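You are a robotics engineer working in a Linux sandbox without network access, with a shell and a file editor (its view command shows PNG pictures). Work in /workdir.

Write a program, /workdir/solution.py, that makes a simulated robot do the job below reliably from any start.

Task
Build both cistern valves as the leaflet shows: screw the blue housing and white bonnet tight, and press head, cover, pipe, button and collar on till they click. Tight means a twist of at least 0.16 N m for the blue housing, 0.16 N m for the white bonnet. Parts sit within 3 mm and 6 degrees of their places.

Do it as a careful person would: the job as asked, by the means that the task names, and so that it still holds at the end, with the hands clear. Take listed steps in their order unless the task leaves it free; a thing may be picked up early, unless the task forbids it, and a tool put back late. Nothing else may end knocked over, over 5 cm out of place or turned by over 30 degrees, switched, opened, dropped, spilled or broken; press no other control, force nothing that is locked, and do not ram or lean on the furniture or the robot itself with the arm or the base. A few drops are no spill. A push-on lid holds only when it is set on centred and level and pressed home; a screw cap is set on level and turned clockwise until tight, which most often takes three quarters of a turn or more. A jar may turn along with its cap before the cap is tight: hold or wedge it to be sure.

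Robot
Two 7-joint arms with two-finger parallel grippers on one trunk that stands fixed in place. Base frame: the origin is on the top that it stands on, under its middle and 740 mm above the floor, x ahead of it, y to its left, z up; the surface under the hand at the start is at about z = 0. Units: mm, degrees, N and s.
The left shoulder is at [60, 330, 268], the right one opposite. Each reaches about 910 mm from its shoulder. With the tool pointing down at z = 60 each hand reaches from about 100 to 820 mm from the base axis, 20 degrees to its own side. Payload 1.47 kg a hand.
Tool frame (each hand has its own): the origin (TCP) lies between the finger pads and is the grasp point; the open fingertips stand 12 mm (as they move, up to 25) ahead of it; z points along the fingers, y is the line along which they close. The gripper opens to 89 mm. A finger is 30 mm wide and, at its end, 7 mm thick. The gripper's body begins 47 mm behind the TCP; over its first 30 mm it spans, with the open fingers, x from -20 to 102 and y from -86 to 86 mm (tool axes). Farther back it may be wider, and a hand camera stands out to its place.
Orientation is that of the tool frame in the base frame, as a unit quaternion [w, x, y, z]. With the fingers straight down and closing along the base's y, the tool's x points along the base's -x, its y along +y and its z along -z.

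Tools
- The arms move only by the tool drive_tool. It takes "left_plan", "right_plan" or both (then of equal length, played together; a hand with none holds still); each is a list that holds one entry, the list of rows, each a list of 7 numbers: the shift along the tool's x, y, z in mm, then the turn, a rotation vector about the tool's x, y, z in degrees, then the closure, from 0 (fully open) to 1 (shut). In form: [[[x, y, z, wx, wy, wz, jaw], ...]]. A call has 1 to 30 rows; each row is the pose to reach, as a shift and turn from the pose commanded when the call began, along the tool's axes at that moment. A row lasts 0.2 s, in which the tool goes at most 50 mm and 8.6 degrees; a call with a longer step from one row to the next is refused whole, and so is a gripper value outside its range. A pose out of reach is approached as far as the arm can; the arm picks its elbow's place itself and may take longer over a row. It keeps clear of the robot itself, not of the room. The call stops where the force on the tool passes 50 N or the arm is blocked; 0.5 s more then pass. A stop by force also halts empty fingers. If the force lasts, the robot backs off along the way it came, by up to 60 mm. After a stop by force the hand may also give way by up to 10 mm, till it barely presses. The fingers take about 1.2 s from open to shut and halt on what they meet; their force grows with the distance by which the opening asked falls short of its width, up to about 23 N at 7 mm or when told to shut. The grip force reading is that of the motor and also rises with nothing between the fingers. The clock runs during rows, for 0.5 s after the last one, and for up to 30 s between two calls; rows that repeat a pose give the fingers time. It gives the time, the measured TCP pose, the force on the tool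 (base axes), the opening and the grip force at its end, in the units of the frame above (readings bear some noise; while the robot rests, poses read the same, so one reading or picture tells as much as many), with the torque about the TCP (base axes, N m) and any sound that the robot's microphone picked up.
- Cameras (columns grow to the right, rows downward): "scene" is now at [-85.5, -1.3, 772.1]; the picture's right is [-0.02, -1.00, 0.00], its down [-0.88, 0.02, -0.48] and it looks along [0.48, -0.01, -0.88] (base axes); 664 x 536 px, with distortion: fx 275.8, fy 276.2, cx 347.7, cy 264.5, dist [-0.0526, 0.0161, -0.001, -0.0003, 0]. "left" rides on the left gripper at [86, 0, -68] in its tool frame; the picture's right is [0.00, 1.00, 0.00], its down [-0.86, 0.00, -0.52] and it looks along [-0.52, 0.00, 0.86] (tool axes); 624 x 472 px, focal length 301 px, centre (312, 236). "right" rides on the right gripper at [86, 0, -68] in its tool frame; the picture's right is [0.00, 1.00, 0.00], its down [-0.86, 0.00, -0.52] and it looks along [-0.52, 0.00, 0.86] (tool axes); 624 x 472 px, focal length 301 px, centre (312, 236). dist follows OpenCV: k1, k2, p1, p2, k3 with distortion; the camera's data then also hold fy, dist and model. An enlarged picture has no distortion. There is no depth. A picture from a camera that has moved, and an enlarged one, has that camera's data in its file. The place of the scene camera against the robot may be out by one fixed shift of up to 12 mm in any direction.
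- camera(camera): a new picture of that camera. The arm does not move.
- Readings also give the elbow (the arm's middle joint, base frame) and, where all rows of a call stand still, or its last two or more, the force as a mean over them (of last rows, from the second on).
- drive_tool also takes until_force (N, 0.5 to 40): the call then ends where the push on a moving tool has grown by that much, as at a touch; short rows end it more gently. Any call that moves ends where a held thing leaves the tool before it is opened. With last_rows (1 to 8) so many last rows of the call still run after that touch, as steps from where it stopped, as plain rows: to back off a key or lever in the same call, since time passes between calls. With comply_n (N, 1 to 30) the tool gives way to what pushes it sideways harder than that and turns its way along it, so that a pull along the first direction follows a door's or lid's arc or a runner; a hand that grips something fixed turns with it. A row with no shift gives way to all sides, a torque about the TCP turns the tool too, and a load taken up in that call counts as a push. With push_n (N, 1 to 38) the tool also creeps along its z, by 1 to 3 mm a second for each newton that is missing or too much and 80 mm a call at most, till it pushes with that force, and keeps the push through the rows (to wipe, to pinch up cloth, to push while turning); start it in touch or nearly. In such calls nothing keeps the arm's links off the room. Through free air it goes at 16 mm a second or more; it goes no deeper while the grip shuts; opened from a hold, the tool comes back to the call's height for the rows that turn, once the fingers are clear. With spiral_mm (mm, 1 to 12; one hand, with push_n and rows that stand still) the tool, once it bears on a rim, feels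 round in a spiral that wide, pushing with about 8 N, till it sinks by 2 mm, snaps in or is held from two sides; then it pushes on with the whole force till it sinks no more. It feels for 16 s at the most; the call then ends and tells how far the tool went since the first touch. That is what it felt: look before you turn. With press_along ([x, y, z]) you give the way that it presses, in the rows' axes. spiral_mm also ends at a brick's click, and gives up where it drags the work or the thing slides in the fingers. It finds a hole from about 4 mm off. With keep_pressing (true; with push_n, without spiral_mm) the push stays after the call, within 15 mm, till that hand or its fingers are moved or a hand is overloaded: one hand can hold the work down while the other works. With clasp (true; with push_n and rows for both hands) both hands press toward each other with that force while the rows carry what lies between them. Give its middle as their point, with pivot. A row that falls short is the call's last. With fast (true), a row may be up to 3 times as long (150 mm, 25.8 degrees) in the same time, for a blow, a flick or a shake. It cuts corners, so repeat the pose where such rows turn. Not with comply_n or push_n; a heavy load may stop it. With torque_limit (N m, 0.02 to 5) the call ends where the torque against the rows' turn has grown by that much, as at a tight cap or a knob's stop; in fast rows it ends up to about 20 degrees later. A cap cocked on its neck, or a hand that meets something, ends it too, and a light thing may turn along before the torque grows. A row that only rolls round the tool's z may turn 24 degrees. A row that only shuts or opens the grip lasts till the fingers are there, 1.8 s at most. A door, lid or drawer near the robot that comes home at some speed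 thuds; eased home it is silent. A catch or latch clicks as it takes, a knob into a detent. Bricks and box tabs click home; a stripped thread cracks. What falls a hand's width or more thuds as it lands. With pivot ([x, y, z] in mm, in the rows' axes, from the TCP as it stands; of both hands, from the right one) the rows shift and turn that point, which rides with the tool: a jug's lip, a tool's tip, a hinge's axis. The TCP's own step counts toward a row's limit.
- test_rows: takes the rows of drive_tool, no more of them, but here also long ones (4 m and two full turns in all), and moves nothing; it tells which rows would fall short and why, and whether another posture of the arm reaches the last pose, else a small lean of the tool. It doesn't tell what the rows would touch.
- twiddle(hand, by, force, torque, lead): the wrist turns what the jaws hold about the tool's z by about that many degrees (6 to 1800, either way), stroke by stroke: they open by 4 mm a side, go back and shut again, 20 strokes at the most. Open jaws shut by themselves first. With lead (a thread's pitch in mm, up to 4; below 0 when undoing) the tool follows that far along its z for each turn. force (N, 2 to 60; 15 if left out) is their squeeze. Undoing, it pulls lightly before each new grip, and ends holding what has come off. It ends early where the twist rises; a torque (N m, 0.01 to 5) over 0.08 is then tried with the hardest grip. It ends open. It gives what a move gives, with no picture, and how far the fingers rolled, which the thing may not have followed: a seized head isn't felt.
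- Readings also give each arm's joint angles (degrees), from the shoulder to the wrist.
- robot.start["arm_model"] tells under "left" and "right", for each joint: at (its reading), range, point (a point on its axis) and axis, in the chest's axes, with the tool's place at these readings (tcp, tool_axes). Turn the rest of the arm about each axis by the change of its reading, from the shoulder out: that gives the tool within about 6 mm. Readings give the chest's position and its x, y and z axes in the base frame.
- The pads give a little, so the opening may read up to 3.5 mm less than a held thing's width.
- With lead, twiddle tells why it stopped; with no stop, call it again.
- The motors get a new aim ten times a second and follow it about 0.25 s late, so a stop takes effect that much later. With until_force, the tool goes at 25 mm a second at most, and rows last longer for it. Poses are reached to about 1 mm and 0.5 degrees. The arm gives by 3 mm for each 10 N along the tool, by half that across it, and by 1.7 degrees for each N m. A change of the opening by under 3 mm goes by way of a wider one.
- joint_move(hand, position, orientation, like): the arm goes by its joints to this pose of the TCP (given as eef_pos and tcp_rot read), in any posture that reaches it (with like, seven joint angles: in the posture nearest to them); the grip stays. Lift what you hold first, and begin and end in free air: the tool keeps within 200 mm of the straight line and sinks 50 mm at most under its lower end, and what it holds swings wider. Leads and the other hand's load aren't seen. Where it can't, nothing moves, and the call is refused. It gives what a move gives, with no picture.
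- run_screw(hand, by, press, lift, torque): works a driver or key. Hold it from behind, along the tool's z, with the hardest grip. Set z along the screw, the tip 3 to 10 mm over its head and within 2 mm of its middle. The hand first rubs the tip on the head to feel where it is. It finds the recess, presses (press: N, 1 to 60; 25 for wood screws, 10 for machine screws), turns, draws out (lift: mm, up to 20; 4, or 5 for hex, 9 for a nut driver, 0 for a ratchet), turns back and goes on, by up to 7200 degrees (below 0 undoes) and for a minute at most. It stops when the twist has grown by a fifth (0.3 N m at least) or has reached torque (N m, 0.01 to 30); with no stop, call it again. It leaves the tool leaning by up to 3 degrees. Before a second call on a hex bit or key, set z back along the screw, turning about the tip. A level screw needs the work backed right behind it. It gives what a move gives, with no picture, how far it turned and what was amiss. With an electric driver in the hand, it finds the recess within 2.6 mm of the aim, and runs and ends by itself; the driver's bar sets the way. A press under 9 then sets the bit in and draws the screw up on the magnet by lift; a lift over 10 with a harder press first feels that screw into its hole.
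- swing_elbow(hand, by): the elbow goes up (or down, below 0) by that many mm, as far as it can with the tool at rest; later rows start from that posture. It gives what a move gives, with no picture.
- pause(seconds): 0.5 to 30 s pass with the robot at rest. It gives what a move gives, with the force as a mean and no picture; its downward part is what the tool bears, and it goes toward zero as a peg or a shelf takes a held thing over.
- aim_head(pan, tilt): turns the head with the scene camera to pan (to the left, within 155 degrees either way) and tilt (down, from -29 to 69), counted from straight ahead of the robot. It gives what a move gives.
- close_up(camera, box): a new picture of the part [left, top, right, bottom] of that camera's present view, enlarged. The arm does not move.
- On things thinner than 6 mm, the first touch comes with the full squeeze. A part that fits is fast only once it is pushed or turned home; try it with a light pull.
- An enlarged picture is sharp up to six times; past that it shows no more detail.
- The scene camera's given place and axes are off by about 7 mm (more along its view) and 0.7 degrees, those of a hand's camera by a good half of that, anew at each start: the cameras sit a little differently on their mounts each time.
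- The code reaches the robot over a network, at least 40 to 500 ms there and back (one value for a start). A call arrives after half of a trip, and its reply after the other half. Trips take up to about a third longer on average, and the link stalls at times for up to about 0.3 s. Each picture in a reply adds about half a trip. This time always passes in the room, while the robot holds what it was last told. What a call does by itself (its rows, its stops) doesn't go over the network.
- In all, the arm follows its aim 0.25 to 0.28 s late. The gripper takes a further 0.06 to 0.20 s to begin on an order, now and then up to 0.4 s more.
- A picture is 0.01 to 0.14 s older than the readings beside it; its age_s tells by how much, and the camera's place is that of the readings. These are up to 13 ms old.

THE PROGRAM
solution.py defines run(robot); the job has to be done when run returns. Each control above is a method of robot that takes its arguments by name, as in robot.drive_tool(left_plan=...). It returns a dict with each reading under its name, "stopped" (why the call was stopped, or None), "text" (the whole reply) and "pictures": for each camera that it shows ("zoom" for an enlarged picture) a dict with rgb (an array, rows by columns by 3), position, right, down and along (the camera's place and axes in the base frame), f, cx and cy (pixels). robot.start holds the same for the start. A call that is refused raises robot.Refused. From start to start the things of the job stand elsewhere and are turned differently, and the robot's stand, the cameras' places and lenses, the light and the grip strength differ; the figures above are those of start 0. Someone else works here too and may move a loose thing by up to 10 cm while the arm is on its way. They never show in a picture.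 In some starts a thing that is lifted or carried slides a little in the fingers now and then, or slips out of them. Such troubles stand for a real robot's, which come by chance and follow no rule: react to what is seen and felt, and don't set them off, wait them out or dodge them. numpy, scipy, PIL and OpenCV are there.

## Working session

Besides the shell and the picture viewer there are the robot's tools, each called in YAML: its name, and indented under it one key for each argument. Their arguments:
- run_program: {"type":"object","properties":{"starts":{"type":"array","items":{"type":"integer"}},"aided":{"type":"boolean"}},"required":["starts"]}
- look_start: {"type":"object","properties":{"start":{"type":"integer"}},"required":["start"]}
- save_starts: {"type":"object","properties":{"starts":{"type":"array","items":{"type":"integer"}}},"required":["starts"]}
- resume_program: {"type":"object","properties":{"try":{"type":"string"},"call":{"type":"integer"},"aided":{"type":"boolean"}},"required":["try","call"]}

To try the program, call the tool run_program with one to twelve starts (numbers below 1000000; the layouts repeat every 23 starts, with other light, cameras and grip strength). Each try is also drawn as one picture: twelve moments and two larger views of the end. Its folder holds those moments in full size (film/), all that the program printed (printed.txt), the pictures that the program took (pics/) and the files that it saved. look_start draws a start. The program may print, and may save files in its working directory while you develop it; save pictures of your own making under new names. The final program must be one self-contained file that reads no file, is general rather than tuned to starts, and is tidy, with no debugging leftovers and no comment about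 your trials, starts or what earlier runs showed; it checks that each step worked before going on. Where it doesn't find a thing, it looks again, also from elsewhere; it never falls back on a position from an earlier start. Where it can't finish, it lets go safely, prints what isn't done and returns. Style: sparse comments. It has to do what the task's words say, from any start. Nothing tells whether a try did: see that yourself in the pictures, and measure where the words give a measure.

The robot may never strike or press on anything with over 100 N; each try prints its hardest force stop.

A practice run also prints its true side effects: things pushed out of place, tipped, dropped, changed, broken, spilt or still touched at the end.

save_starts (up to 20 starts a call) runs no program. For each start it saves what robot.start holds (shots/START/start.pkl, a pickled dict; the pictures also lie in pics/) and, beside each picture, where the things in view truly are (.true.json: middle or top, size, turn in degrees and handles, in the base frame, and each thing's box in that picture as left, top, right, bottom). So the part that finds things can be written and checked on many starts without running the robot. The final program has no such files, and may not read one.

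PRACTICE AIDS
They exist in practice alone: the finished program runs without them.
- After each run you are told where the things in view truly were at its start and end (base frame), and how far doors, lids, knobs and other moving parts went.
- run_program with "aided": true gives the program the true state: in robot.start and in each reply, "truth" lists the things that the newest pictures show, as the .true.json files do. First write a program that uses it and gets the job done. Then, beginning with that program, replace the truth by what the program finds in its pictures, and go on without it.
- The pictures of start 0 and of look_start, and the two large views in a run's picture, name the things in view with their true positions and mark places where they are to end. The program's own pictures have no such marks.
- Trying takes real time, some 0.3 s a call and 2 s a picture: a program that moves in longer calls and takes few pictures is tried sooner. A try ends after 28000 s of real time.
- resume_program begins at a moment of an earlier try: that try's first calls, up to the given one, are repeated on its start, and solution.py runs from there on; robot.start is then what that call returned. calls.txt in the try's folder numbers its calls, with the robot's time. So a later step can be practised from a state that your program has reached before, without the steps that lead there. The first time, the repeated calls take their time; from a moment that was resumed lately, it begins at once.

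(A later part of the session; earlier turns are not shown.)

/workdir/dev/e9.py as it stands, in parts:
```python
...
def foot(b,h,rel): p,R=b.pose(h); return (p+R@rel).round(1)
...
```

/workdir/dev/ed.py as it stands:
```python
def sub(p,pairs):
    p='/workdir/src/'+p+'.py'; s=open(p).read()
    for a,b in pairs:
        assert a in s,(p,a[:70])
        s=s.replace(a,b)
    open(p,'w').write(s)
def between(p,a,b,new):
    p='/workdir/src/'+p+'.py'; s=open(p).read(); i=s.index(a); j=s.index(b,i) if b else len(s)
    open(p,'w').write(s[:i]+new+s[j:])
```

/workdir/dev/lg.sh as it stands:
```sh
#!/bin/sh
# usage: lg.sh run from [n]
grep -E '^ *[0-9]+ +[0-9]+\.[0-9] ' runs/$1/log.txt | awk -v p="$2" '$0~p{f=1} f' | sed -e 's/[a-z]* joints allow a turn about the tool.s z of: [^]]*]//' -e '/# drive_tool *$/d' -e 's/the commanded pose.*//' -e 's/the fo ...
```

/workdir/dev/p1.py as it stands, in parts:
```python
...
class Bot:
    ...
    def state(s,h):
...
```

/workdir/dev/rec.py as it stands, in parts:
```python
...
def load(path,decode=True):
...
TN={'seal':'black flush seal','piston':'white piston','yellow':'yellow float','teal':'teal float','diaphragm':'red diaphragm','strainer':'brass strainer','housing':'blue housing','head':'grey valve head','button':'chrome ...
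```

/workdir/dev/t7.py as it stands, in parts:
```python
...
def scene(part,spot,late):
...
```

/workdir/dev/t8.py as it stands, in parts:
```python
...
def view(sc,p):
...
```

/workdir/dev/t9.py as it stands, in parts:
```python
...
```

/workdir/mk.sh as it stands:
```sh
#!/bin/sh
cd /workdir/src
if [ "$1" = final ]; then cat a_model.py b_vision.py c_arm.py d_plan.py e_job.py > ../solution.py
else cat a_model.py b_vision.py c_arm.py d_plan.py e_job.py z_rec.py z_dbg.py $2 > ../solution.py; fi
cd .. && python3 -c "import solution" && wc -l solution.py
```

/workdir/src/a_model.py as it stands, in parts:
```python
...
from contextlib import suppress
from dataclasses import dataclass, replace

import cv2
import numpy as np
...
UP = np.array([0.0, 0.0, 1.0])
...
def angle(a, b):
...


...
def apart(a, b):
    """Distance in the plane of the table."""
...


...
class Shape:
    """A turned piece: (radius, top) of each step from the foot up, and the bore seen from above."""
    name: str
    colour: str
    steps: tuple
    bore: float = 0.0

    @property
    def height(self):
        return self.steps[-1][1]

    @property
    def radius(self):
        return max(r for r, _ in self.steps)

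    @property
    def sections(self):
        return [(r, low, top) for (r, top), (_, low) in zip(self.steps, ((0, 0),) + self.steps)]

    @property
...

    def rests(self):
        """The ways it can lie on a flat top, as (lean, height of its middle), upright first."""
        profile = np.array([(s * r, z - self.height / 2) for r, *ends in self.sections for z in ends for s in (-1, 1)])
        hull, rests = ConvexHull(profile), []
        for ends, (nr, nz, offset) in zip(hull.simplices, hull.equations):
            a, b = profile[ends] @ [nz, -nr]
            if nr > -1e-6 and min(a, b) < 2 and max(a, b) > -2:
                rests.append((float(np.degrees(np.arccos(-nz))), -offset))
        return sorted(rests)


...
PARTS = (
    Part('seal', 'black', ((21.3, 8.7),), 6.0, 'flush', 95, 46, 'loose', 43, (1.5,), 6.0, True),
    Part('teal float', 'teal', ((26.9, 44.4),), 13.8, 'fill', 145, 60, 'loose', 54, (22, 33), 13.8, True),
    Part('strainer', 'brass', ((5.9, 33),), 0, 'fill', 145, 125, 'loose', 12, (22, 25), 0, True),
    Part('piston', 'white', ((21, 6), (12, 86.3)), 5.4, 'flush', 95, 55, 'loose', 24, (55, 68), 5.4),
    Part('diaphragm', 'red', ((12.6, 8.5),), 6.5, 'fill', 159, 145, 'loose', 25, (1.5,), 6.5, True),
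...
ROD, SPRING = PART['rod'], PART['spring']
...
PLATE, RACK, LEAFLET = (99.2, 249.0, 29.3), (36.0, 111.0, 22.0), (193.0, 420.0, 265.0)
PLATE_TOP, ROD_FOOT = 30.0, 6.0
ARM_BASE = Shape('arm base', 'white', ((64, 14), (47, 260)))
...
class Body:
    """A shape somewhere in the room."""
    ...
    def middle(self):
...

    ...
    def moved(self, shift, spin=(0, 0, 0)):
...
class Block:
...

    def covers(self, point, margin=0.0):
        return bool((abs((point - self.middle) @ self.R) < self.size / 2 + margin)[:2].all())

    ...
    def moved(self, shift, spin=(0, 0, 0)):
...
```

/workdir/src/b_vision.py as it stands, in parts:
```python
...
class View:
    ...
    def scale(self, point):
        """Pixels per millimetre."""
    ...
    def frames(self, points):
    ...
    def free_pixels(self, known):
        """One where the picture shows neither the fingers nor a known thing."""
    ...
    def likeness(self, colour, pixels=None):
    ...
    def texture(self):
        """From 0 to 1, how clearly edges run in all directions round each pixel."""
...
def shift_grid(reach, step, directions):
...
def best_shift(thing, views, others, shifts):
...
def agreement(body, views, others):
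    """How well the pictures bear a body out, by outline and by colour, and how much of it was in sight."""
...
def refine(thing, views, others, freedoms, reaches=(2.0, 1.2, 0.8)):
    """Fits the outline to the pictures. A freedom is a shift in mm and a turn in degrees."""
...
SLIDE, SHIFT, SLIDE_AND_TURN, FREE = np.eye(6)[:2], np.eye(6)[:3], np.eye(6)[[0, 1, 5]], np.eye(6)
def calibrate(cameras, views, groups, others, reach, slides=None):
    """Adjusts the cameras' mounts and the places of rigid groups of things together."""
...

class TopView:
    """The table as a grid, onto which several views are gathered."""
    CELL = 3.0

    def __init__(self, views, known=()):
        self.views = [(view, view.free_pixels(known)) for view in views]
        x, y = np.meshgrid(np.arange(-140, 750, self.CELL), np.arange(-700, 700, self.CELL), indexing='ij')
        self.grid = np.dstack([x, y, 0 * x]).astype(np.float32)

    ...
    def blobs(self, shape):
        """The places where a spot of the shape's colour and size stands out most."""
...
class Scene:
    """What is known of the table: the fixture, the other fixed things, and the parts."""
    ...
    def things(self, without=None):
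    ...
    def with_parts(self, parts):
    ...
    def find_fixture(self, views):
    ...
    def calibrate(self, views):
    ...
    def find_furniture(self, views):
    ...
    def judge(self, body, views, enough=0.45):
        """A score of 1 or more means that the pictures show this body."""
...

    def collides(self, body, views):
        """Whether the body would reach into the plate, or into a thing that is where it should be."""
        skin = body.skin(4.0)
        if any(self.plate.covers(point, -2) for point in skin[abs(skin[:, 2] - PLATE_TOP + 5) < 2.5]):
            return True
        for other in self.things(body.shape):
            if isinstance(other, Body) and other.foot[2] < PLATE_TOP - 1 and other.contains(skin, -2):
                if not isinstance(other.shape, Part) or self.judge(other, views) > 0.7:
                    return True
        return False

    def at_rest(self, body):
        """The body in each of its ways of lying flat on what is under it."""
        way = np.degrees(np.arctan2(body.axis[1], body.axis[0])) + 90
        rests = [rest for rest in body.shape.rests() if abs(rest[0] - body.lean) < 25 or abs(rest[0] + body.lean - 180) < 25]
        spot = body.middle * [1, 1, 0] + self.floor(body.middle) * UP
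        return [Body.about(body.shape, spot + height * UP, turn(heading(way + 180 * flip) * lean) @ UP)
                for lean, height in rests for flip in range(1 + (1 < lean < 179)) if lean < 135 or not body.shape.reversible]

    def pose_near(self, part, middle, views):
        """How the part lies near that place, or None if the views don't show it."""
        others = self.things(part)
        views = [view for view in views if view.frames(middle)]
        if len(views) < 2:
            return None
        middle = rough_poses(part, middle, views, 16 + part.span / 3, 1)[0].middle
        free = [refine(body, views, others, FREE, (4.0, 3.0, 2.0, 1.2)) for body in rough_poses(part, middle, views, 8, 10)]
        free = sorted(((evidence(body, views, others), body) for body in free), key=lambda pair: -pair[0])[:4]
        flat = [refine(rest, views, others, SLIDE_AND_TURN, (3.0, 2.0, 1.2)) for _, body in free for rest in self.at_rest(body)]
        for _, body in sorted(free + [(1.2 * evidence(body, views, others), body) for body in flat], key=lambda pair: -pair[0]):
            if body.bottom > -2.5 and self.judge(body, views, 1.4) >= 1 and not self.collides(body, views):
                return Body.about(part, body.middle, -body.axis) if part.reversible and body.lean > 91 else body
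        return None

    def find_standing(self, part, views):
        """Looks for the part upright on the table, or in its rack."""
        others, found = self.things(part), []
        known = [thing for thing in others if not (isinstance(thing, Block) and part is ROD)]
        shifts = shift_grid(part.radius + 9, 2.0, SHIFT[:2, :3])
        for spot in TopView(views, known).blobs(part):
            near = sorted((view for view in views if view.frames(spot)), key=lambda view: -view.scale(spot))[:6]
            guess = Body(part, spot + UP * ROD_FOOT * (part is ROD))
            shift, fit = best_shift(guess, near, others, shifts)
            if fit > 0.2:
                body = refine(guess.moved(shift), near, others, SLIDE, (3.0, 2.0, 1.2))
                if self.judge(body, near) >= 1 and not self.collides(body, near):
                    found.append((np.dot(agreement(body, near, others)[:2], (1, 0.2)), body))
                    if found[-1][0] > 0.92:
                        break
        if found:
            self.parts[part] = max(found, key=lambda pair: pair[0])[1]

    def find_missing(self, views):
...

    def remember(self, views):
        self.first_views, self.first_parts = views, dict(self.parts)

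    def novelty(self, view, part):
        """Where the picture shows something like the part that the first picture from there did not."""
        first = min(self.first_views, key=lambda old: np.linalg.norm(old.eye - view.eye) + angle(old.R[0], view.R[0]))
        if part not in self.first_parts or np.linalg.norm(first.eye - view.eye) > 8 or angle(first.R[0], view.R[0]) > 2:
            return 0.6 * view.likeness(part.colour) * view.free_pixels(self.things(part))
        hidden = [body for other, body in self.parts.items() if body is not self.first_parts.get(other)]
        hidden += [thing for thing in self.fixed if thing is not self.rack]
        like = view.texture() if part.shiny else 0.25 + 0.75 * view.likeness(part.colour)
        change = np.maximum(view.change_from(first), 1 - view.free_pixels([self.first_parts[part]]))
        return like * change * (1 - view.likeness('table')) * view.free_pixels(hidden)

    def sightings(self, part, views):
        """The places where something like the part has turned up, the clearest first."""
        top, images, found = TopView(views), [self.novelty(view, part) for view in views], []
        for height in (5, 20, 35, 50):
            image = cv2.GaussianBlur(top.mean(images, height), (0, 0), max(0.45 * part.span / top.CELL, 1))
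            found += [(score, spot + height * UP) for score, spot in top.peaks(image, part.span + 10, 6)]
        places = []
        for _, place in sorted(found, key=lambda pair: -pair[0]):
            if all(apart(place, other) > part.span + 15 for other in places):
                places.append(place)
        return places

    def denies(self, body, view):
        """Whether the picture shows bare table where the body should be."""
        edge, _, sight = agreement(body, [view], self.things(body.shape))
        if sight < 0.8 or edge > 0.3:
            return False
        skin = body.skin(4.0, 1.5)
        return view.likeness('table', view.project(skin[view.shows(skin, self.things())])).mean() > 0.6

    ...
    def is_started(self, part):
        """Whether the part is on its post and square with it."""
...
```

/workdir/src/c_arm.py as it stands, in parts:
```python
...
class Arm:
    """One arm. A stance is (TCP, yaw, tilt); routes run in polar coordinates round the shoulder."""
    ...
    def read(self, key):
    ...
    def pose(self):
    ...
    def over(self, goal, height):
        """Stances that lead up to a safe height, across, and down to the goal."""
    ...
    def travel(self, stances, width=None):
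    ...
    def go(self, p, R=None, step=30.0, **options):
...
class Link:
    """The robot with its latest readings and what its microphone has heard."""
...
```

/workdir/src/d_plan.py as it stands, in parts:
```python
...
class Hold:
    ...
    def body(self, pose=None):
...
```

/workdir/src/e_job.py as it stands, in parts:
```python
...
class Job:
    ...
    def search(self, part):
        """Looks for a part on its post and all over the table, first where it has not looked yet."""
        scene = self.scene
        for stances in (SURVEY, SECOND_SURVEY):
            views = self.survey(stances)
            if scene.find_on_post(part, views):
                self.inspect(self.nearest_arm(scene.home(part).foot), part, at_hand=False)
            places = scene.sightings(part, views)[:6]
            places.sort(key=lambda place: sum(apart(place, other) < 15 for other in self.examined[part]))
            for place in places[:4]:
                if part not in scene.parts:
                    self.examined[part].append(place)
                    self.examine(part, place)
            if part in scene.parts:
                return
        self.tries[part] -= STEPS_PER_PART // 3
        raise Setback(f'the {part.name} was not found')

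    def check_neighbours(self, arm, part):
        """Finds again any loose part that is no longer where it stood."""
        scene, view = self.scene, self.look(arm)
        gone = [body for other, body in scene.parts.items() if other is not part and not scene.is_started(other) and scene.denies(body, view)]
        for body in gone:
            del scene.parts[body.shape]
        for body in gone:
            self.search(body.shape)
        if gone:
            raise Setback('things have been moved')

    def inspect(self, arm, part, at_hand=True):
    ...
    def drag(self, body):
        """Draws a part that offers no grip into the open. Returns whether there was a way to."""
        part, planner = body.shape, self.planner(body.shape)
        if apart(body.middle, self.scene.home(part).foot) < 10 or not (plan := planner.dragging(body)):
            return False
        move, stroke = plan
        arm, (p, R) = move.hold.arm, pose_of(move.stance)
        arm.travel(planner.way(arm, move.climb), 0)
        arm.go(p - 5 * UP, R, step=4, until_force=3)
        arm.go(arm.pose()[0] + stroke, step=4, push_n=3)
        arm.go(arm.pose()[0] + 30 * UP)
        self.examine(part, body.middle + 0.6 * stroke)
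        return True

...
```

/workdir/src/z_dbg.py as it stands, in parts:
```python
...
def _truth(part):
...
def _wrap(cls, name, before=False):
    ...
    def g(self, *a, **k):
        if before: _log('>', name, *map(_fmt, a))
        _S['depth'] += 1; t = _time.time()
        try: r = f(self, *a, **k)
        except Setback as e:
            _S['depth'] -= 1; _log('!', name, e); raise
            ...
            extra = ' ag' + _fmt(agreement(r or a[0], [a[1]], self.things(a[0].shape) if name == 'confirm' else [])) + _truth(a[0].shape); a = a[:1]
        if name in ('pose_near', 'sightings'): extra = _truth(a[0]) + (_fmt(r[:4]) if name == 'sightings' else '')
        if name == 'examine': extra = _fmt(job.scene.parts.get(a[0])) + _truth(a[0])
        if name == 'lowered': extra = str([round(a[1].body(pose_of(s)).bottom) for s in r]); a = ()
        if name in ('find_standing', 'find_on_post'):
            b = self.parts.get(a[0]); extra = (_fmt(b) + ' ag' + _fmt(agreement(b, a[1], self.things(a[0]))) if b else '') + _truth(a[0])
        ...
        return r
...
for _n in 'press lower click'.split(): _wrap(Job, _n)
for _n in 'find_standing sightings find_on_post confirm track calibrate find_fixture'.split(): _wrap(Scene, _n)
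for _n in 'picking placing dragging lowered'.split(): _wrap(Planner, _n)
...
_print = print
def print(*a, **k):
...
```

```bash
cd /workdir; dev/lg.sh 023_start28 'PRINT Setback: the spring was not found' 45 250 | grep -vE 'circle|survey'; python3 - <<'E'
import sys; sys.path.insert(0,'/workdir/dev')
from rec import load
for i,(name,k,r,tag) in enumerate(load('/workdir/runs/023_start28',False)):
    if 702<=i<=707: print(i,name,{a:b for a,b in k.items() if 'plan' not in a},r.get('right_eef_pos'),r.get('right_contact_force'))
E
grep -n 'find_standing' runs/023_start28/log.txt | cut -c1-200; head -20 dev/t5.py
```

```text
 653 1166.9 PRINT Setback: the spring was not found
 653 1166.9 > recover
 653 1166.9 > step spring
 653 1166.9  > search spring
 692 1212.9   = find_on_post spring [12] -> False  TRUE [182.0, 155.0] z[0.0, 22.0] tilt 0 
 692 1212.9   = sightings spring [12] -> [7]  TRUE [182.0, 155.0] z[0.0, 22.0] tilt 0([250.0, 116.0, 20.0] [328.0, 47.0, 20.0] [328.0, -28.0, 35.0] [421.0, -70.0, 35.0]) 
 692 1212.9   > examine spring [421.0, -70.0, 35.0]
 701 1224.0   < examine -> True <spring [408.5, -65.2, 7.1] lean 53.4> TRUE [182.0, 155.0] z[0.0, 22.0] tilt 0 (11s)
 701 1224.0 > step spring
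 701 1224.0  = picking <spring [408.5, -65.2, 7.1] lean 53.4> stand -> None refusals 0 
 701 1224.0  = picking <spring [408.5, -65.2, 7.1] lean 53.4> lie -> None refusals 0 
 701 1224.0  > drag <spring [408.5, -65.2, 7.1] lean 53.4>
 702 1224.0   = dragging <spring [408.5, -65.2, 7.1] lean 53.4> -> (<move <hold right [0.0, 0.0, 0.0] 0.0> ([408.4, -62.9, 50.3] -89.91 0.00) open 0 c2> [-0.1, 48.0, 0.0])  
 704 1233.1   # drive_tool stopped in row 7 (right hand): UNTIL; 
 705 1235.2   # drive_tool stopped in row 8 (right hand): the force on the tool passed its limit at 50 N (the readings are from after the stop); 
 706 1236.1   > examine spring [408.4, -27.9, 13.4]
 716 1249.0   < examine -> True <spring [420.9, -52.0, 4.7] lean 48.0> TRUE [182.0, 155.0] z[0.0, 22.0] tilt 0 (11s)
 716 1249.0  < drag -> True  (20s)
 716 1249.0 > step spring
 716 1249.0  = picking <spring [420.9, -52.0, 4.7] lean 48.0> stand -> None refusals 0 
 716 1249.0  = picking <spring [420.9, -52.0, 4.7] lean 48.0> lie -> None refusals 0 
 716 1249.0  > drag <spring [420.9, -52.0, 4.7] lean 48.0>
 716 1249.0   = dragging <spring [420.9, -52.0, 4.7] lean 48.0> -> None  
 716 1249.0  < drag -> False  
 716 1249.0 ! step no grip on the spring was found
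 716 1249.0 PRINT Setback: no grip on the spring was found
 716 1249.0 > recover
 716 1249.0 > step spring
 716 1249.0  > search spring
 756 1301.6   = find_on_post spring [12] -> False  TRUE [182.0, 155.0] z[0.0, 22.0] tilt 0 
 756 1301.6   = sightings spring [12] -> [8]  TRUE [182.0, 155.0] z[0.0, 22.0] tilt 0([250.0, 116.0, 20.0] [328.0, 50.0, 20.0] [325.0, -28.0, 20.0] [313.0, -100.0, 20.0]) 
 756 1301.6   > examine spring [-140.0, -49.0, 50.0]
 758 1306.4     # test_rows left hand would fall short: row 20, 21, 22, 23, 24 (row 20: the arm would meet the robot's body; short by 10.0 mm and 0.0 degrees; no clear posture reaches the last pose from here; it does with the tool turned by [10.0, -1
 759 1306.4     # test_rows left hand would fall short: row 20, 21, 22, 23, 24 (row 20: the arm would meet the other arm; short by 48.0 mm and 2.0 degrees; no clear posture reaches the last pose from here; it does with the tool turned by [3.0, -15.0,
702 test_rows {} None None
703 drive_tool {} [407.2, -62.8, 69.9] [-0.5, -0.2, -0.4]
704 drive_tool {'until_force': 3} [408.8, -62.5, 46.3] [0.0, -0.1, 0.5]
705 drive_tool {'push_n': 3} [408.8, -38.9, 46.5] [-1.3, 0.3, 2.9]
706 drive_tool {} [408.1, -38.6, 76.8] [-0.6, -1.0, 0.2]
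707 drive_tool {} [408.9, -39.1, 248.8] [-0.2, 1.4, -0.3]
10:  62   80.6 = find_standing housing [12] -> None <housing [265.5, 383.7, 0.0] lean 0.0> ag(0.94 0.74 5.02) TRUE [266.0, 383.0] z[0.0, 118.0] tilt 0 
11:  62   80.6 = find_standing teal float [12] -> None <teal float [459.3, -238.0, 0.0] lean 0.0> ag(0.98 0.81 9.00) TRUE [460.0, -239.0] z[0.0, 45.0] tilt 0 
12:  62   80.6 = find_standing yellow float [12] -> None <yellow float [215.8, 64.2, 0.0] lean 0.0> ag(0.95 0.56 7.18) TRUE [217.0, 63.0] z[0.0, 30.0] tilt 0 
13:  62   80.6 = find_standing seal [12] -> None <seal [175.1, 301.7, 0.0] lean 0.0> ag(0.98 0.62 6.83) TRUE [176.0, 300.0] z[0.0, 9.0] tilt 0 
14:  62   80.6 = find_standing cover [12] -> None <cover [135.2, 16.1, 0.0] lean 0.0> ag(0.93 0.51 4.96) TRUE [137.0, 15.0] z[0.0, 18.0] tilt 0 
15:  62   80.6 = find_standing pipe [12] -> None <pipe [357.0, 84.3, 0.0] lean 0.0> ag(0.85 0.71 8.06) TRUE [358.0, 83.0] z[0.0, 60.0] tilt 0 
16:  62   80.6 = find_standing diaphragm [12] -> None <diaphragm [492.6, -57.9, 0.0] lean 0.0> ag(0.97 0.88 8.00) TRUE [493.0, -59.0] z[0.0, 9.0] tilt 0 
17:  62   80.6 = find_standing strainer [12] -> None <strainer [368.3, -266.6, 0.0] lean 0.0> ag(0.87 0.71 9.00) TRUE [369.0, -267.0] z[0.0, 34.0] tilt 0 
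18:  62   80.6 = find_standing rod [12] -> None <rod [419.3, -71.3, 6.0] lean 0.0> ag(0.85 0.76 6.33) TRUE [420.0, -72.0] z[6.0, 112.0] tilt 0 
19:  62   80.6 = find_standing head [12] -> None <head [254.1, 195.9, 0.0] lean 0.0> ag(0.89 0.78 8.00) TRUE [255.0, 195.0] z[0.0, 30.0] tilt 0 
20:  62   80.6 = find_standing bonnet [12] -> None <bonnet [128.3, -114.8, 0.0] lean 0.0> ag(0.73 0.58 4.68) TRUE [130.0, -116.0] z[0.0, 46.0] tilt 0 
21:  62   80.6 = find_standing piston [12] -> None <piston [378.4, 457.4, 0.0] lean 0.0> ag(0.91 0.78 4.73) TRUE [379.0, 456.0] z[0.0, 87.0] tilt 0 
22:  62   80.6 = find_standing spring [12] -> None <spring [249.2, 116.8, 0.0] lean 0.0> ag(0.84 0.50 0.77) TRUE [182.0, 155.0] z[0.0, 22.0] tilt 0 
23:  62   80.6 = find_standing collar [12] -> None <collar [351.3, 273.8, 0.0] lean 0.0> ag(0.81 0.42 8.81) TRUE [352.0, 271.0] z[0.0, 42.0] tilt 0 
24:  62   80.6 = find_standing button [12] -> None <button [423.1, 288.5, 0.0] lean 0.0> ag(0.87 0.41 8.79) TRUE [424.0, 288.0] z[0.0, 18.0] tilt 0 
import sys,pickle,time
for f in ('a_model','b_vision'): exec(open(f'/workdir/src/{f}.py').read())
def pic(p): return dict(p,rgb=cv2.imdecode(np.frombuffer(p['rgb'],np.uint8),1))
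sc=Scene([np.array([60,330,0.]),np.array([60,-330,0.])]); n=0; t0=time.time()
for f in sys.argv[1:]:
  for run,i,(name,foot,lean,true,tilt),zoom,wide,mount,p,q,w in pickle.load(open(f'/workdir/dev/track_{f}.pkl','rb')):
    cam=Camera(); cam.mount=np.array(mount); R=Rotation.from_quat(q[1:]+q[:1]).as_matrix(); View(pic(wide),cam,(np.array(p),R),w); v=View(pic(zoom),cam,(np.array(p),R),w)
    b=Body(PART[name],foot); r=sc.track(b,v,R); e=np.array(true)-foot; n+=1
    if r or np.abs(e).max()>2: print(run,i,name,'true',e.round(1),tilt,'seen',r and ((r.foot-b.foot).round(1),round(r.lean,1)))
print(n,time.time()-t0)
```

```bash
cd /workdir; cat > dev/t12.py <<'E'
"""initial finder on recorded runs: t12.py half [runs]"""
import sys,glob,re; sys.path.insert(0,'/workdir/dev')
from t8 import *
from rec import load
runs=sys.argv[2:] or [d.split('/')[-1] for d in sorted(glob.glob('/workdir/runs/0*')) if int(d.split('/')[-1][:3])>=18 and not d.split('/')[-1].startswith('022')][int(sys.argv[1])::2]
for run in runs:
    d='/workdir/runs/'+run
    try: n=int([l for l in open(d+'/log.txt') if '= calibrate' in l][0].split()[0])
    except Exception: continue
    sc=Scene([np.array([60,330,0.]),np.array([60,-330,0.])]); wide=[]; close=[]; truth={}
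    for i,(name,k,r,tag) in enumerate(load(d,False)):
        if i>n: break
        if 'left_eef_pos' in r: state=r
        for t in r.get('truth') or []: truth[t['name']]=t
        if name in('camera','close_up'):
            a=k['camera']; (wide if name=='camera' else close).append(view(sc,(i,name,a,list(r['pictures'].values())[0],state[a+'_eef_pos'],state[a+'_tcp_rot'],state[a+'_gripper_width'])))
    if not truth: continue
    sc.find_fixture(wide); sc.calibrate(wide+close); sc.find_furniture(wide)
    cand={}; judge=sc.judge
    def spy(body,views,*a):
        j=judge(body,views,*a); cand.setdefault(body.shape,[]).append((body,j,agreement(body,views,sc.things(body.shape)))); return j
    sc.judge=spy; t=time.time(); sc.find_missing(wide); t=time.time()-t; out=[]
    for p in PARTS:
        m=np.array(truth[TN[p.name.split()[0]]]['centre']); b=sc.parts.get(p)
        bad=not b or apart(b.middle,m)>4
        rivals=[(c[0].middle[:2].round().tolist(),round(c[1],2),np.round(c[2],2).tolist()) for c in cand.get(p,[]) if apart(c[0].middle,m)>4 and c[1]>0.9]
        own=[(round(c[1],2),np.round(c[2],2).tolist()) for c in cand.get(p,[]) if apart(c[0].middle,m)<=4][:1]
        if bad or rivals or own[0][0]<1.15: out.append(f"  {'BAD ' if bad else ''}{p.name} {m[:2]} {own} rivals {rivals}")
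    print(run,round(t),sc.plate.middle[:2].round(),*out,sep='\n' if 0 else ' ',flush=True)
E
(python3 dev/t12.py 0 > /tmp/o0 2>&1 &  python3 dev/t12.py 1 > /tmp/o1 2>&1; wait); cat /tmp/o0 /tmp/o1 | sort | sed 's/np.float64//g' | cut -c1-420
```

```text
018_start0 7 [295. -50.]
018_start1 7 [294. 200.]
018_start12 7 [296.  49.]
018_start2 7 [295.   1.]
018_start3 9 [195. 100.]   spring [175. -94.] [((1.21), [0.67, 0.68, 6.0])] rivals [([148.0, 382.0], (0.9), [0.5, 0.64, 4.0]), ([35.0, -120.0], (1.4), [0.79, 0.16, 0.63])]   button [154. 382.] [((1.39), [0.76, 0.53, 4.0])] rivals [([36.0, -129.0], (1.29), [0.71, 0.09, 0.95])]   collar [313. 545.] [((1.5), [0.83, 0.37, 3.48])] rivals [([29.0, 166.0], (1.17), [0.64, 0.17, 2.05]), ([116.0, 185.0], (1.01), [0.56, 0.8, 4.
018_start8 8 [ 244. -150.]
019_start1 7 [294. 201.]
019_start12 7 [295.  49.]
019_start3 8 [195. 100.]   spring [175. -94.] [((1.24), [0.68, 0.74, 5.89])] rivals [([147.0, 384.0], (0.98), [0.54, 0.6, 4.0]), ([36.0, -120.0], (1.54), [0.85, 0.22, 0.9])]   button [154. 382.] [((1.34), [0.74, 0.52, 4.0])] rivals [([36.0, -129.0], (0.98), [0.74, 0.07, 1.02])]   collar [313. 545.] [((1.47), [0.81, 0.36, 3.43])] rivals [([29.0, 166.0], (1.14), [0.63, 0.16, 2.04])]
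019_start4 8 [295.   0.]
019_start5 9 [294.   0.]   bonnet [ 130. -116.] [((1.11), [0.69, 0.56, 4.78])] rivals []   spring [182. 155.] [((1.2), [0.66, 0.6, 5.8])] rivals [([423.0, 285.0], (1.12), [0.61, 0.26, 5.73])]
019_start6 8 [ 295. -100.]   head [114. 174.] [((1.29), [0.8, 0.73, 4.57])] rivals [([458.0, -7.0], (0.99), [0.61, 0.48, 5.57])]
019_start7 8 [294. -50.]   spring [ 215. -145.] [((1.16), [0.64, 0.81, 6.0])] rivals [([304.0, 377.0], (0.94), [0.52, 0.42, 5.66])]
019_start8 8 [ 244. -150.]
020_start10 8 [ 294. -100.]   spring [265. 221.] [((1.33), [0.73, 0.68, 6.0])] rivals [([307.0, 40.0], (1.02), [0.56, 0.41, 5.58])]
020_start11 8 [295. -50.]
020_start13 9 [295. 200.]   BAD bonnet [  90. -145.] [((1.1), [0.68, 0.61, 3.88])] rivals [([405.0, 283.0], (0.91), [0.56, 0.7, 5.57]), ([425.0, 446.0], (1.07), [0.77, 0.27, 5.0])]   spring [173. 281.] [((1.37), [0.75, 0.82, 5.44])] rivals [([297.0, 522.0], (1.01), [0.56, 0.39, 4.0])]   BAD collar [427. 443.] [] rivals [([88.0, -145.0], (1.05), [0.58, 0.6, 3.93])]
020_start14 9 [244. -50.]   bonnet [ 104. -230.] [((1.25), [0.78, 0.54, 4.39])] rivals [([-14.0, 96.0], (1.04), [0.64, 0.28, 2.5])]   spring [ 256. -260.] [((1.31), [0.72, 0.65, 5.76])] rivals [([-39.0, 90.0], (0.92), [0.51, 0.85, 2.0]), ([293.0, 327.0], (0.94), [0.52, 0.18, 6.0])]   collar [ -5. 103.] [((1.42), [0.78, 0.37, 2.5])] rivals [([212.0, 300.0], (1.0), [0.55, 0.57, 5.85])]
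020_start15 8 [245. 149.]   bonnet [  88. -118.] [((1.16), [0.72, 0.58, 3.71])] rivals [([468.0, 374.0], (1.08), [0.69, 0.27, 6.0])]   collar [470. 380.] [((1.48), [0.81, 0.47, 5.85])] rivals [([279.0, -89.0], (1.45), [0.79, 0.22, 1.21])]
020_start9 8 [245. 151.]
021_start16 7 [ 295. -100.]
021_start17 8 [296.   0.]
021_start18 7 [295.  -0.]
021_start19 9 [ 294. -101.]   bonnet [ 121. -226.] [((1.22), [0.76, 0.6, 5.0])] rivals [([389.0, -37.0], (1.02), [0.63, 0.81, 5.37]), ([267.0, 287.0], (0.97), [0.6, 0.3, 5.76])]   spring [ 260. -267.] [((1.28), [0.7, 0.79, 5.15])] rivals [([485.0, 15.0], (0.94), [0.52, 0.35, 4.77])]
021_start30 8 [295. -50.]   spring [ 215. -145.] [((1.25), [0.69, 0.86, 6.0])] rivals [([303.0, 377.0], (1.07), [0.59, 0.47, 5.34])]
021_start33 8 [ 295. -100.]   spring [265. 221.] [((1.25), [0.69, 0.8, 6.0])] rivals [([306.0, 47.0], (1.06), [0.58, 0.26, 6.0])]
023_start24 7 [296. 201.]
023_start26 8 [195. 100.]   spring [175. -94.] [((1.19), [0.66, 0.72, 6.0])] rivals [([148.0, 382.0], (1.02), [0.56, 0.61, 4.0])]   collar [313. 545.] [((1.54), [0.84, 0.35, 3.36])] rivals [([24.0, 171.0], (1.33), [0.73, 0.11, 1.87])]
023_start28 7 [294.   1.]   bonnet [ 130. -116.] [((1.17), [0.73, 0.58, 4.68])] rivals [([352.0, 274.0], (0.97), [0.68, 0.24, 5.92]), ([352.0, 274.0], (0.97), [0.68, 0.24, 5.92])]   BAD spring [182. 155.] [((1.22), [0.67, 0.72, 6.0])] rivals [([427.0, 285.0], (1.0), [0.55, 0.21, 5.82]), ([249.0, 117.0], (1.52), [0.84, 0.5, 0.77])]   button [424. 288.] [((1.59), [0.88, 0.43, 5.79])] rivals [([187.0, 157.0], (0.95), [0
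```

```bash
cd /workdir; cat > /tmp/e.py <<'E'
import sys; sys.path.insert(0,'/workdir/dev')
from ed import *
between('b_vision',"    def collides(self, body, views):","    def at_rest",'''    def overlapped(self, body):
        """The things that stand where the body would be."""
        skin = body.skin(4.0)
        bodies = [other for other in self.things(body.shape) if isinstance(other, Body) and other.foot[2] < PLATE_TOP - 1]
        found = [other for other in bodies if other.contains(skin, -2)]
        if self.plate.contains(np.r_[skin[skin[:, 2] > PLATE_UNDERSIDE], [body.middle]], -2):
            found.append(self.plate)
        if self.rack and body.shape is not ROD and self.rack.contains(skin, -2):
            found.append(self.rack)
        return found

    def is_real(self, body, views, enough):
        """Whether the pictures show the body, and better than any loose part that was thought to be there."""
        score = self.judge(body, views, enough)
        return score >= 1 and all(other in self.parts.values() and self.judge(other, views) < 0.85 * score for other in self.overlapped(body))

''')
between('b_vision',"    def find_standing","    def remember",'''    def standing(self, part, views):
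        """Where the views show the part upright on the table or in its rack, as (score, body), the best first."""
        others, found = self.things(part), []
        known = [thing for thing in others if not (isinstance(thing, Block) and part is ROD)]
        shifts = shift_grid(part.radius + 9, 2.0, SHIFT[:2, :3])
        for spot in TopView(views, known).blobs(part):
            near = sorted((view for view in views if view.frames(spot)), key=lambda view: -view.scale(spot))[:6]
            guess = Body(part, spot + UP * ROD_FOOT * (part is ROD))
            shift, fit = best_shift(guess, near, others, shifts)
            if fit > 0.2:
                body = refine(guess.moved(shift), near, others, SLIDE, (3.0, 2.0, 1.2))
                if self.is_real(body, near, 0.45):
                    edge, colour, sight = agreement(body, near, others)
                    found.append(((edge + 0.4 * colour) * sight / (sight + 0.4), body))
        return sorted(found, key=lambda pair: -pair[0])

    def find_missing(self, views):
        """The plain parts look alike, so they are shared out among the places together."""
        def merit(choice):
            bodies = [body for _, body in choice if body]
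            clash = any(apart(a.foot, b.foot) < a.shape.radius + b.shape.radius - 4 for a, b in combinations(bodies, 2))
            return not clash, sum(score for score, _ in choice)

        for group in [[part] for part in PARTS if not part.plain] + [[part for part in PARTS if part.plain]]:
            options = [self.standing(part, views)[:3] + [(0, None)] for part in group if part not in self.parts]
            self.parts.update({body.shape: body for _, body in max(product(*options), key=merit) if body})

''')
between('b_vision',"    def denies","    def denies",'''    def candidates(self, part, views):
        """Places worth a close look: what is new, and what may have been taken for another part or overlooked."""
        certain = self.with_parts({other: body for other, body in self.parts.items() if self.is_started(other) or not other.plain})
        new, old = self.sightings(part, views), [body.middle for _, body in certain.standing(part, views)]
        return spaced(new[:1] + old[:1] + new[1:3] + old[1:3] + new[3:6], 12)

''')
sub('b_vision',[("if body.bottom > -2.5 and self.judge(body, views, 1.4) >= 1 and not self.collides(body, views):","if body.bottom > -2.5 and self.is_real(body, views, 1.4):"),
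("""        places = []
        for _, place in sorted(found, key=lambda pair: -pair[0]):
            if all(apart(place, other) > part.span + 15 for other in places):
                places.append(place)
        return places
""","""        return spaced([place for _, place in sorted(found, key=lambda pair: -pair[0])], part.span + 15)
"""),
("class TopView:",'''def spaced(places, gap):
    """The places without those that lie near an earlier one."""
    kept = []
    for place in places:
        if all(apart(place, other) > gap for other in kept):
            kept.append(place)
    return kept


class TopView:'''),
("""        if part not in self.first_parts or np.linalg.norm(first.eye - view.eye) > 8 or angle(first.R[0], view.R[0]) > 2:
            return 0.6 * view.likeness(part.colour) * view.free_pixels(self.things(part))
""","""        like = (view.texture() if part.shiny else 0.25 + 0.75 * view.likeness(part.colour)) * (1 - view.likeness('table'))
        if part not in self.first_parts or np.linalg.norm(first.eye - view.eye) > 8 or angle(first.R[0], view.R[0]) > 2:
            return like * view.likeness(part.colour) * view.free_pixels(self.things(part))
"""),
("        like = view.texture() if part.shiny else 0.25 + 0.75 * view.likeness(part.colour)\n",""),
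("like * change * (1 - view.likeness('table')) * view.free_pixels(hidden)","like * change * view.free_pixels(hidden)")])
sub('a_model',[("    def covers(self, point, margin=0.0):\n        return bool((abs((point - self.middle) @ self.R) < self.size / 2 + margin)[:2].all())",
"""    def covers(self, point):
        return bool((abs((point - self.middle) @ self.R) < self.size / 2)[:2].all())

    def contains(self, points, margin):
        return (abs((points - self.middle) @ self.R) < self.size / 2 + margin).all(1).any()"""),
("PLATE_TOP, ROD_FOOT = 30.0, 6.0","PLATE_TOP, PLATE_UNDERSIDE, ROD_FOOT = 30.0, 22.0, 6.0"),
("    def rests(self):","""    @property
    def plain(self):
        return self.shiny or self.colour in ('white', 'grey')

    def rests(self):"""),
("from dataclasses import dataclass, replace\n","from dataclasses import dataclass, replace\nfrom itertools import combinations, product\n")])
sub('e_job',[("places = scene.sightings(part, views)[:6]","places = scene.candidates(part, views)"),
("""            if part in scene.parts:
                return
        self.tries""","""            if part in scene.parts:
                return self.find_again([body for body in scene.overlapped(scene.parts[part]) if body in scene.parts.values()])
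        self.tries"""),
("""        for body in gone:
            del scene.parts[body.shape]
        for body in gone:
            self.search(body.shape)
        if gone:
""","""        if gone:
            self.find_again(gone)
"""),
("    def check_neighbours","""    def find_again(self, bodies):
        for body in bodies:
            del self.scene.parts[body.shape]
        for body in bodies:
            self.search(body.shape)

    def check_neighbours""")])
sub('z_dbg',[("'find_standing sightings find_on_post","'standing candidates find_on_post"),("('pose_near', 'sightings')","('pose_near', 'candidates')"),("if name == 'sightings' else","if name == 'candidates' else"),("        if name in ('find_standing', 'find_on_post'):","        if name == 'standing': extra = _truth(a[0])\n        if name in ('find_on_post',):")])
E
python3 /tmp/e.py; ./mk.sh
python3 - <<'E'
s=open('/workdir/dev/t12.py').read()
i=s.index("    cand={}"); 
s=s[:i]+'''    cand={}; standing=sc.standing
    def spy(part,views):
        cand[part]=standing(part,views); return cand[part]
    sc.standing=spy; t=time.time(); sc.find_missing(wide); t=time.time()-t; out=[]
    for p in PARTS:
        m=np.array(truth[TN[p.name.split()[0]]]['centre']); b=sc.parts.get(p)
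        bad=not b or apart(b.middle,m)>4
        own=max([s for s,b in cand[p] if apart(b.middle,m)<=4],default=0)
        rivals=[(round(float(s),2),next((n.split()[-1] for n,t in truth.items() if apart(np.array(t['centre']),b.middle)<25),b.middle[:2].round().tolist())) for s,b in cand[p] if apart(b.middle,m)>4 and s>own-0.15]
        if bad or rivals: out.append(f"  {'BAD ' if bad else ''}{p.name} {own:.2f} {rivals}")
    print(run,round(t),*out,flush=True)
'''
open('/workdir/dev/t12.py','w').write(s)
E
(python3 dev/t12.py 0 > /tmp/o0 2>&1 &  python3 dev/t12.py 1 > /tmp/o1 2>&1; wait); cat /tmp/o0 /tmp/o1 | sort | cut -c1-420
```

```text
1995 solution.py
018_start0 14   button 1.02 [(0.96, 'head'), (0.9, 'piston')]   collar 0.92 [(0.98, 'head'), (0.88, 'bonnet')]
018_start1 13   button 0.93 [(0.95, 'head'), (0.9, 'bonnet'), (0.89, 'piston'), (0.88, 'head')]   collar 0.93 [(0.9, 'head'), (0.79, 'bonnet')]
018_start12 14   button 0.98 [(0.88, 'head'), (0.87, 'piston')]   collar 0.95 [(0.9, 'head'), (0.84, 'bonnet')]
018_start2 14   button 1.08 [(1.03, 'piston')]   collar 0.96 [(0.91, 'head'), (0.87, 'bonnet')]
018_start3 14   button 0.89 [(0.97, 'piston'), (0.94, 'head'), (0.83, 'bonnet')]   collar 0.87 [(0.86, 'bonnet')]
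018_start8 14   button 0.86 [(0.95, 'head')]   collar 1.04 [(0.94, 'head')]
019_start1 14   button 0.95 [(0.95, 'head'), (0.9, 'bonnet'), (0.89, 'head'), (0.83, 'piston')]   collar 0.90 [(0.9, 'head'), (0.82, 'bonnet')]
019_start12 14   button 0.99 [(0.95, 'head'), (0.86, 'piston')]   collar 0.93 [(0.89, 'head'), (0.84, 'bonnet')]
019_start3 14   button 0.86 [(0.98, 'piston'), (0.9, 'head')]   collar 0.85 [(0.85, 'bonnet')]
019_start4 13   piston 1.02 [(0.9, 'bonnet')]   button 1.00 [(0.97, 'head'), (0.92, 'piston'), (0.91, 'bonnet')]   collar 0.92 [(0.91, 'head'), (0.85, 'bonnet')]
019_start5 14   bonnet 0.84 [(0.85, 'head')]   button 1.01 [(0.96, 'head'), (0.94, 'piston')]   collar 0.89 [(0.94, 'head')]
019_start6 15   button 1.09 [(0.95, 'piston')]
019_start7 15   button 1.00 [(0.97, 'head'), (0.97, 'head'), (0.88, 'piston')]   collar 1.00 [(0.95, 'head')]
019_start8 15   button 0.88 [(0.95, 'head'), (0.87, 'piston')]   collar 1.04 [(0.94, 'head')]
020_start10 15   button 1.07 [(1.0, 'head'), (0.93, 'collar')]   collar 1.09 [(0.94, 'head')]
020_start11 15   bonnet 1.01 [(0.96, 'head')]   button 1.03 [(0.99, 'head'), (0.98, 'piston'), (0.97, 'head')]   collar 1.03 [(1.01, 'head')]
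020_start13 14   bonnet 0.84 [(0.87, 'head'), (0.82, 'collar')]   button 1.00 [(0.98, 'head')]   collar 0.92 [(0.92, 'head')]
020_start14 14   bonnet 0.91 [(0.8, 'head')]   button 0.98 [(0.99, 'head'), (0.93, 'piston')]   collar 0.80 [(0.84, 'head')]
020_start15 14   bonnet 0.86 [(0.83, 'head'), (0.75, 'collar')]   button 0.99 [(0.98, 'piston'), (0.93, 'head')]   collar 0.93 [(0.94, 'head')]
020_start9 14   button 0.90 [(0.95, 'head'), (0.93, 'piston')]   collar 0.91 [(0.94, 'head'), (0.78, 'bonnet')]
021_start16 14   button 1.09 [(1.03, 'head'), (0.97, 'piston')]   collar 1.02 [(0.96, 'head')]
021_start17 14   button 0.98 [(0.95, 'piston'), (0.93, 'head')]   collar 0.91 [(0.83, 'bonnet')]
021_start18 14   button 1.07 [(1.0, 'piston'), (0.93, 'head')]   collar 0.94 [(0.86, 'bonnet'), (0.83, 'head')]
021_start19 15   bonnet 0.92 [(0.89, 'piston'), (0.87, 'head')]   button 1.03 [(0.99, 'head')]   collar 0.95 [(0.96, 'head')]
021_start30 14   button 1.01 [(0.94, 'piston'), (0.93, 'head'), (0.86, 'collar'), (0.86, 'collar')]   collar 0.98 [(0.91, 'head'), (0.86, 'bonnet')]
021_start33 15   button 1.07 [(0.96, 'head')]   collar 1.07 [(0.94, 'head')]
023_start24 13   button 0.90 [(0.94, 'head'), (0.91, 'bonnet'), (0.89, 'head'), (0.87, 'piston')]   collar 0.96 [(0.88, 'head')]
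023_start26 14   button 0.94 [(0.96, 'piston'), (0.84, 'head')]   collar 0.88 [(0.87, 'bonnet')]
023_start28 13   bonnet 0.88 [(0.88, 'head')]   button 0.98 [(0.99, 'head'), (0.89, 'piston')]   collar 0.93 [(0.99, 'head')]
```

```bash
cd /workdir; cat > /tmp/e.py <<'E'
import sys; sys.path.insert(0,'/workdir/dev')
from ed import *
sub('b_vision',[("""        for group in [[part] for part in PARTS if not part.plain] + [[part for part in PARTS if part.plain]]:
            options = [self.standing(part, views)[:3] + [(0, None)] for part in group if part not in self.parts]
""","""        alike = [[part for part in PARTS if part.plain and (part.radius > 20) == large] for large in (True, False)]
        for group in [[part] for part in PARTS if not part.plain] + alike:
            options = [self.standing(part, views)[:5] + [(0, None)] for part in group if part not in self.parts]
""")])
E
python3 /tmp/e.py; ./mk.sh
(python3 dev/t12.py 0 > /tmp/o0 2>&1 &  python3 dev/t12.py 1 > /tmp/o1 2>&1; wait); cat /tmp/o0 /tmp/o1 | sort | cut -c1-420 | grep -E 'BAD|spring|button|Err'; cat /tmp/o0 /tmp/o1 | wc -l
```

```text
1996 solution.py
29
```

```bash
cd /workdir; (python3 dev/t9.py 021 0 > /tmp/o0 2>&1 &  python3 dev/t9.py 021 1 > /tmp/o1 2>&1; wait); cat /tmp/o0 /tmp/o1; cat > src/x_probe.py <<'E'


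def run(robot):
    link = Link(robot); arm = Arm(link, 'right'); arm.jaw = 1.0
    p = np.array([408.0, -62.0, 70.0]); arm.travel(arm.over((p, -90.0, 0.0), 260), 0)
    for options in (dict(push_n=3, until_force=8), dict(push_n=3, comply_n=5)):
        arm.go(p); arm.go(p - 28 * UP, step=4, until_force=3)
        try: arm.go(arm.pose()[0] + [0, 48, 0], step=4, **options)
        except Setback as e: _print(e)
        _print(options, arm.pose()[0], arm.read('contact_force'), link.state['text'][-300:])
        arm.go(arm.pose()[0] + 30 * UP)
E
./mk.sh dev x_probe.py
```

```text
021_start19 1058 rod 6 there [333. -68.   4.] 90 None 4
45 cases 2.8673858642578125
37 cases 2.7149391174316406
2007 solution.py
```

resume_program:
  try: "023_start28"
  call: 63
  aided: true

```text
start 28: the program crashed; ended at 104 s after 2 calls; force stops 1, the hardest at 50 N; side effects: none; picture: runs/024_start28/film.png
truly, at the start (base frame, mm): black flush seal middle [176.0, 300.0, 5.0], turned 166.0 degrees; white piston middle [379.0, 456.0, 44.0], turned -37.0 degrees; yellow float middle [217.0, 63.0, 15.0], turned -136.0 degrees; orange push rod middle [420.0, -72.0, 59.0], turned -90.0 degrees; button spring middle [182.0, 155.0, 11.0], turned -139.0 degrees; teal float middle [460.0, -239.0, 23.0], turned -32.0 degrees; brass strainer middle [369.0, -267.0, 17.0], turned 171.0 degrees; red diaphragm middle [493.0, -59.0, 5.0], turned -108.0 degrees; blue housing middle [266.0, 383.0, 59.0], turned -132.0 degrees; grey valve head middle [255.0, 195.0, 15.0], turned -162.0 degrees; chrome push button middle [424.0, 288.0, 9.0], turned -164.0 degrees; button collar middle [352.0, 271.0, 21.0], turned -172.0 degrees; white bonnet middle [130.0, -116.0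, 23.0], turned -4.0 degrees; green cover middle [137.0, 15.0, 9.0], turned 0.0 degrees; purple refill pipe middle [358.0, 83.0, 30.0], turned 21.0 degrees
truly, at the end (base frame, mm): black flush seal middle [176.0, 300.0, 5.0], turned 166.0 degrees; white piston middle [379.0, 456.0, 44.0], turned -37.0 degrees; yellow float middle [217.0, 63.0, 15.0], turned -136.0 degrees; orange push rod middle [425.0, -73.0, 59.0], turned -90.0 degrees; button spring middle [182.0, 155.0, 11.0], turned -139.0 degrees; teal float middle [460.0, -239.0, 23.0], turned -32.0 degrees; brass strainer middle [369.0, -267.0, 17.0], turned 171.0 degrees; red diaphragm middle [493.0, -59.0, 5.0], turned -108.0 degrees; blue housing middle [266.0, 383.0, 59.0], turned -132.0 degrees; grey valve head middle [255.0, 195.0, 15.0], turned -162.0 degrees; chrome push button middle [424.0, 288.0, 9.0], turned -164.0 degrees; button collar middle [352.0, 271.0, 21.0], turned -172.0 degrees; white bonnet middle [130.0, -116.0, 23.0], turned -4.0 degrees; green cover middle [137.0, 15.0, 9.0], turned 0.0 degrees; purple refill pipe middle [358.0, 83.0, 30.0], turned 21.0 degrees; leaflet middle [685.0, 73.0, 133.0], turned -91.0 degrees
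Traceback (most recent call last):
  File "solution.py", line 2001, in run
    p = np.array([408.0, -62.0, 70.0]); arm.travel(arm.over((p, -90.0, 0.0), 260), 0)
                                        ~~~~~~~~~~^^^^^^^^^^^^^^^^^^^^^^^^^^^^^^^^^^^
  File "solution.py", line 1043, in travel
    raise Setback(self.link.state['stopped'] or f'the {self.name} arm fell short')
<run_path>.Setback: stopped in row 22 (right hand): the force on the tool passed its limit at 50 N (the readings are from after the stop); the commanded pose is now the measured one
```

```bash
cd /workdir; cat > src/x_probe.py <<'E'


def run(robot):
    link = Link(robot); arm = Arm(link, 'right'); arm.jaw = 1.0
    p = np.array([295.0, -170.0, 45.0]); arm.travel(arm.over((p, -270.0, 0.0), 260), 0)
    for options in (dict(push_n=3, until_force=8), dict(push_n=3, comply_n=5)):
        arm.go(p); arm.go(p - 28 * UP, step=4, until_force=3)
        try: arm.go(arm.pose()[0] + [0, 38, 0], step=4, **options)
        except Setback as e: _print(e)
        _print(options, arm.pose()[0], arm.read('contact_force'), link.state['text'][-300:])
        arm.go(arm.pose()[0] + [0, -8, 5])
E
./mk.sh dev x_probe.py
```

```text
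2007 solution.py
```

resume_program:
  try: "023_start28"
  call: 63
  aided: true

```text
start 28: the program ran to its end; ended at 115 s after 10 calls; force stops 0; side effects: none; picture: runs/025_start28/film.png
truly, at the start (base frame, mm): black flush seal middle [176.0, 300.0, 5.0], turned 166.0 degrees; white piston middle [379.0, 456.0, 44.0], turned -37.0 degrees; yellow float middle [217.0, 63.0, 15.0], turned -136.0 degrees; orange push rod middle [420.0, -72.0, 59.0], turned -90.0 degrees; button spring middle [182.0, 155.0, 11.0], turned -139.0 degrees; teal float middle [460.0, -239.0, 23.0], turned -32.0 degrees; brass strainer middle [369.0, -267.0, 17.0], turned 171.0 degrees; red diaphragm middle [493.0, -59.0, 5.0], turned -108.0 degrees; blue housing middle [266.0, 383.0, 59.0], turned -132.0 degrees; grey valve head middle [255.0, 195.0, 15.0], turned -162.0 degrees; chrome push button middle [424.0, 288.0, 9.0], turned -164.0 degrees; button collar middle [352.0, 271.0, 21.0], turned -172.0 degrees; white bonnet middle [130.0, -116.0, 23.0], turned -4.0 degrees; green cover middle [137.0, 15.0, 9.0], turned 0.0 degrees; purple refill pipe middle [358.0, 83.0, 30.0], turned 21.0 degrees
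truly, at the end (base frame, mm): black flush seal middle [176.0, 300.0, 5.0], turned 166.0 degrees; white piston middle [379.0, 456.0, 44.0], turned -37.0 degrees; yellow float middle [217.0, 63.0, 15.0], turned -136.0 degrees; orange push rod middle [420.0, -72.0, 59.0], turned -90.0 degrees; button spring middle [182.0, 155.0, 11.0], turned -139.0 degrees; teal float middle [460.0, -239.0, 23.0], turned -32.0 degrees; brass strainer middle [369.0, -267.0, 17.0], turned 171.0 degrees; red diaphragm middle [493.0, -59.0, 5.0], turned -108.0 degrees; blue housing middle [266.0, 383.0, 59.0], turned -132.0 degrees; grey valve head middle [255.0, 195.0, 15.0], turned -162.0 degrees; chrome push button middle [424.0, 288.0, 9.0], turned -164.0 degrees; button collar middle [352.0, 271.0, 21.0], turned -172.0 degrees; white bonnet middle [130.0, -116.0, 23.0], turned -4.0 degrees; green cover middle [137.0, 15.0, 9.0], turned 0.0 degrees; purple refill pipe middle [358.0, 83.0, 30.0], turned 21.0 degrees; leaflet middle [685.0, 73.0, 133.0], turned -91.0 degrees
{'push_n': 3, 'until_force': 8} [ 293.8 -140.1   30.3] [-0.4, -0.6, 0.6]  -290.0]
chest position: [-0.1, -0.1, 268.0]
chest axes: [[1.0, 0.0, 0.0], [0.0, 1.0, 0.0], [0.0, 0.0, 1.0]]
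head pan, tilt: [13.5, 63.9]
stopped in row 10 (right hand): the force on the tool changed by as much as was asked; the commanded pose now lies on the row's line, as far along as the tool got
{'push_n': 3, 'comply_n': 5} [ 296.2 -139.9   24.4] [-1.3, -15.8, 5.8] ight_joint angles: [-40.6, -68.0, 90.5, 155.4, 80.3, 69.7, 76.7]
right_elbow: [-109.5, -110.4, 376.7]
right joints allow a turn about the tool's z of: [0.0, -290.0]
chest position: [-0.1, -0.1, 268.0]
chest axes: [[1.0, 0.0, 0.0001], [0.0, 1.0, 0.0], [-0.0001, 0.0, 1.0]]
head pan, tilt: [13.5, 63.9]
```

```bash
cd /workdir; sed -i 's/stroke, step=4, push_n=3)/stroke, step=4, push_n=3, until_force=10)/' src/e_job.py; grep -n 'push_n=3' src/e_job.py; ./mk.sh; rm -rf /tmp/src_025; cp -r src /tmp/src_025
```

```text
376:        arm.go(arm.pose()[0] + stroke, step=4, push_n=3, until_force=10)
1996 solution.py
```

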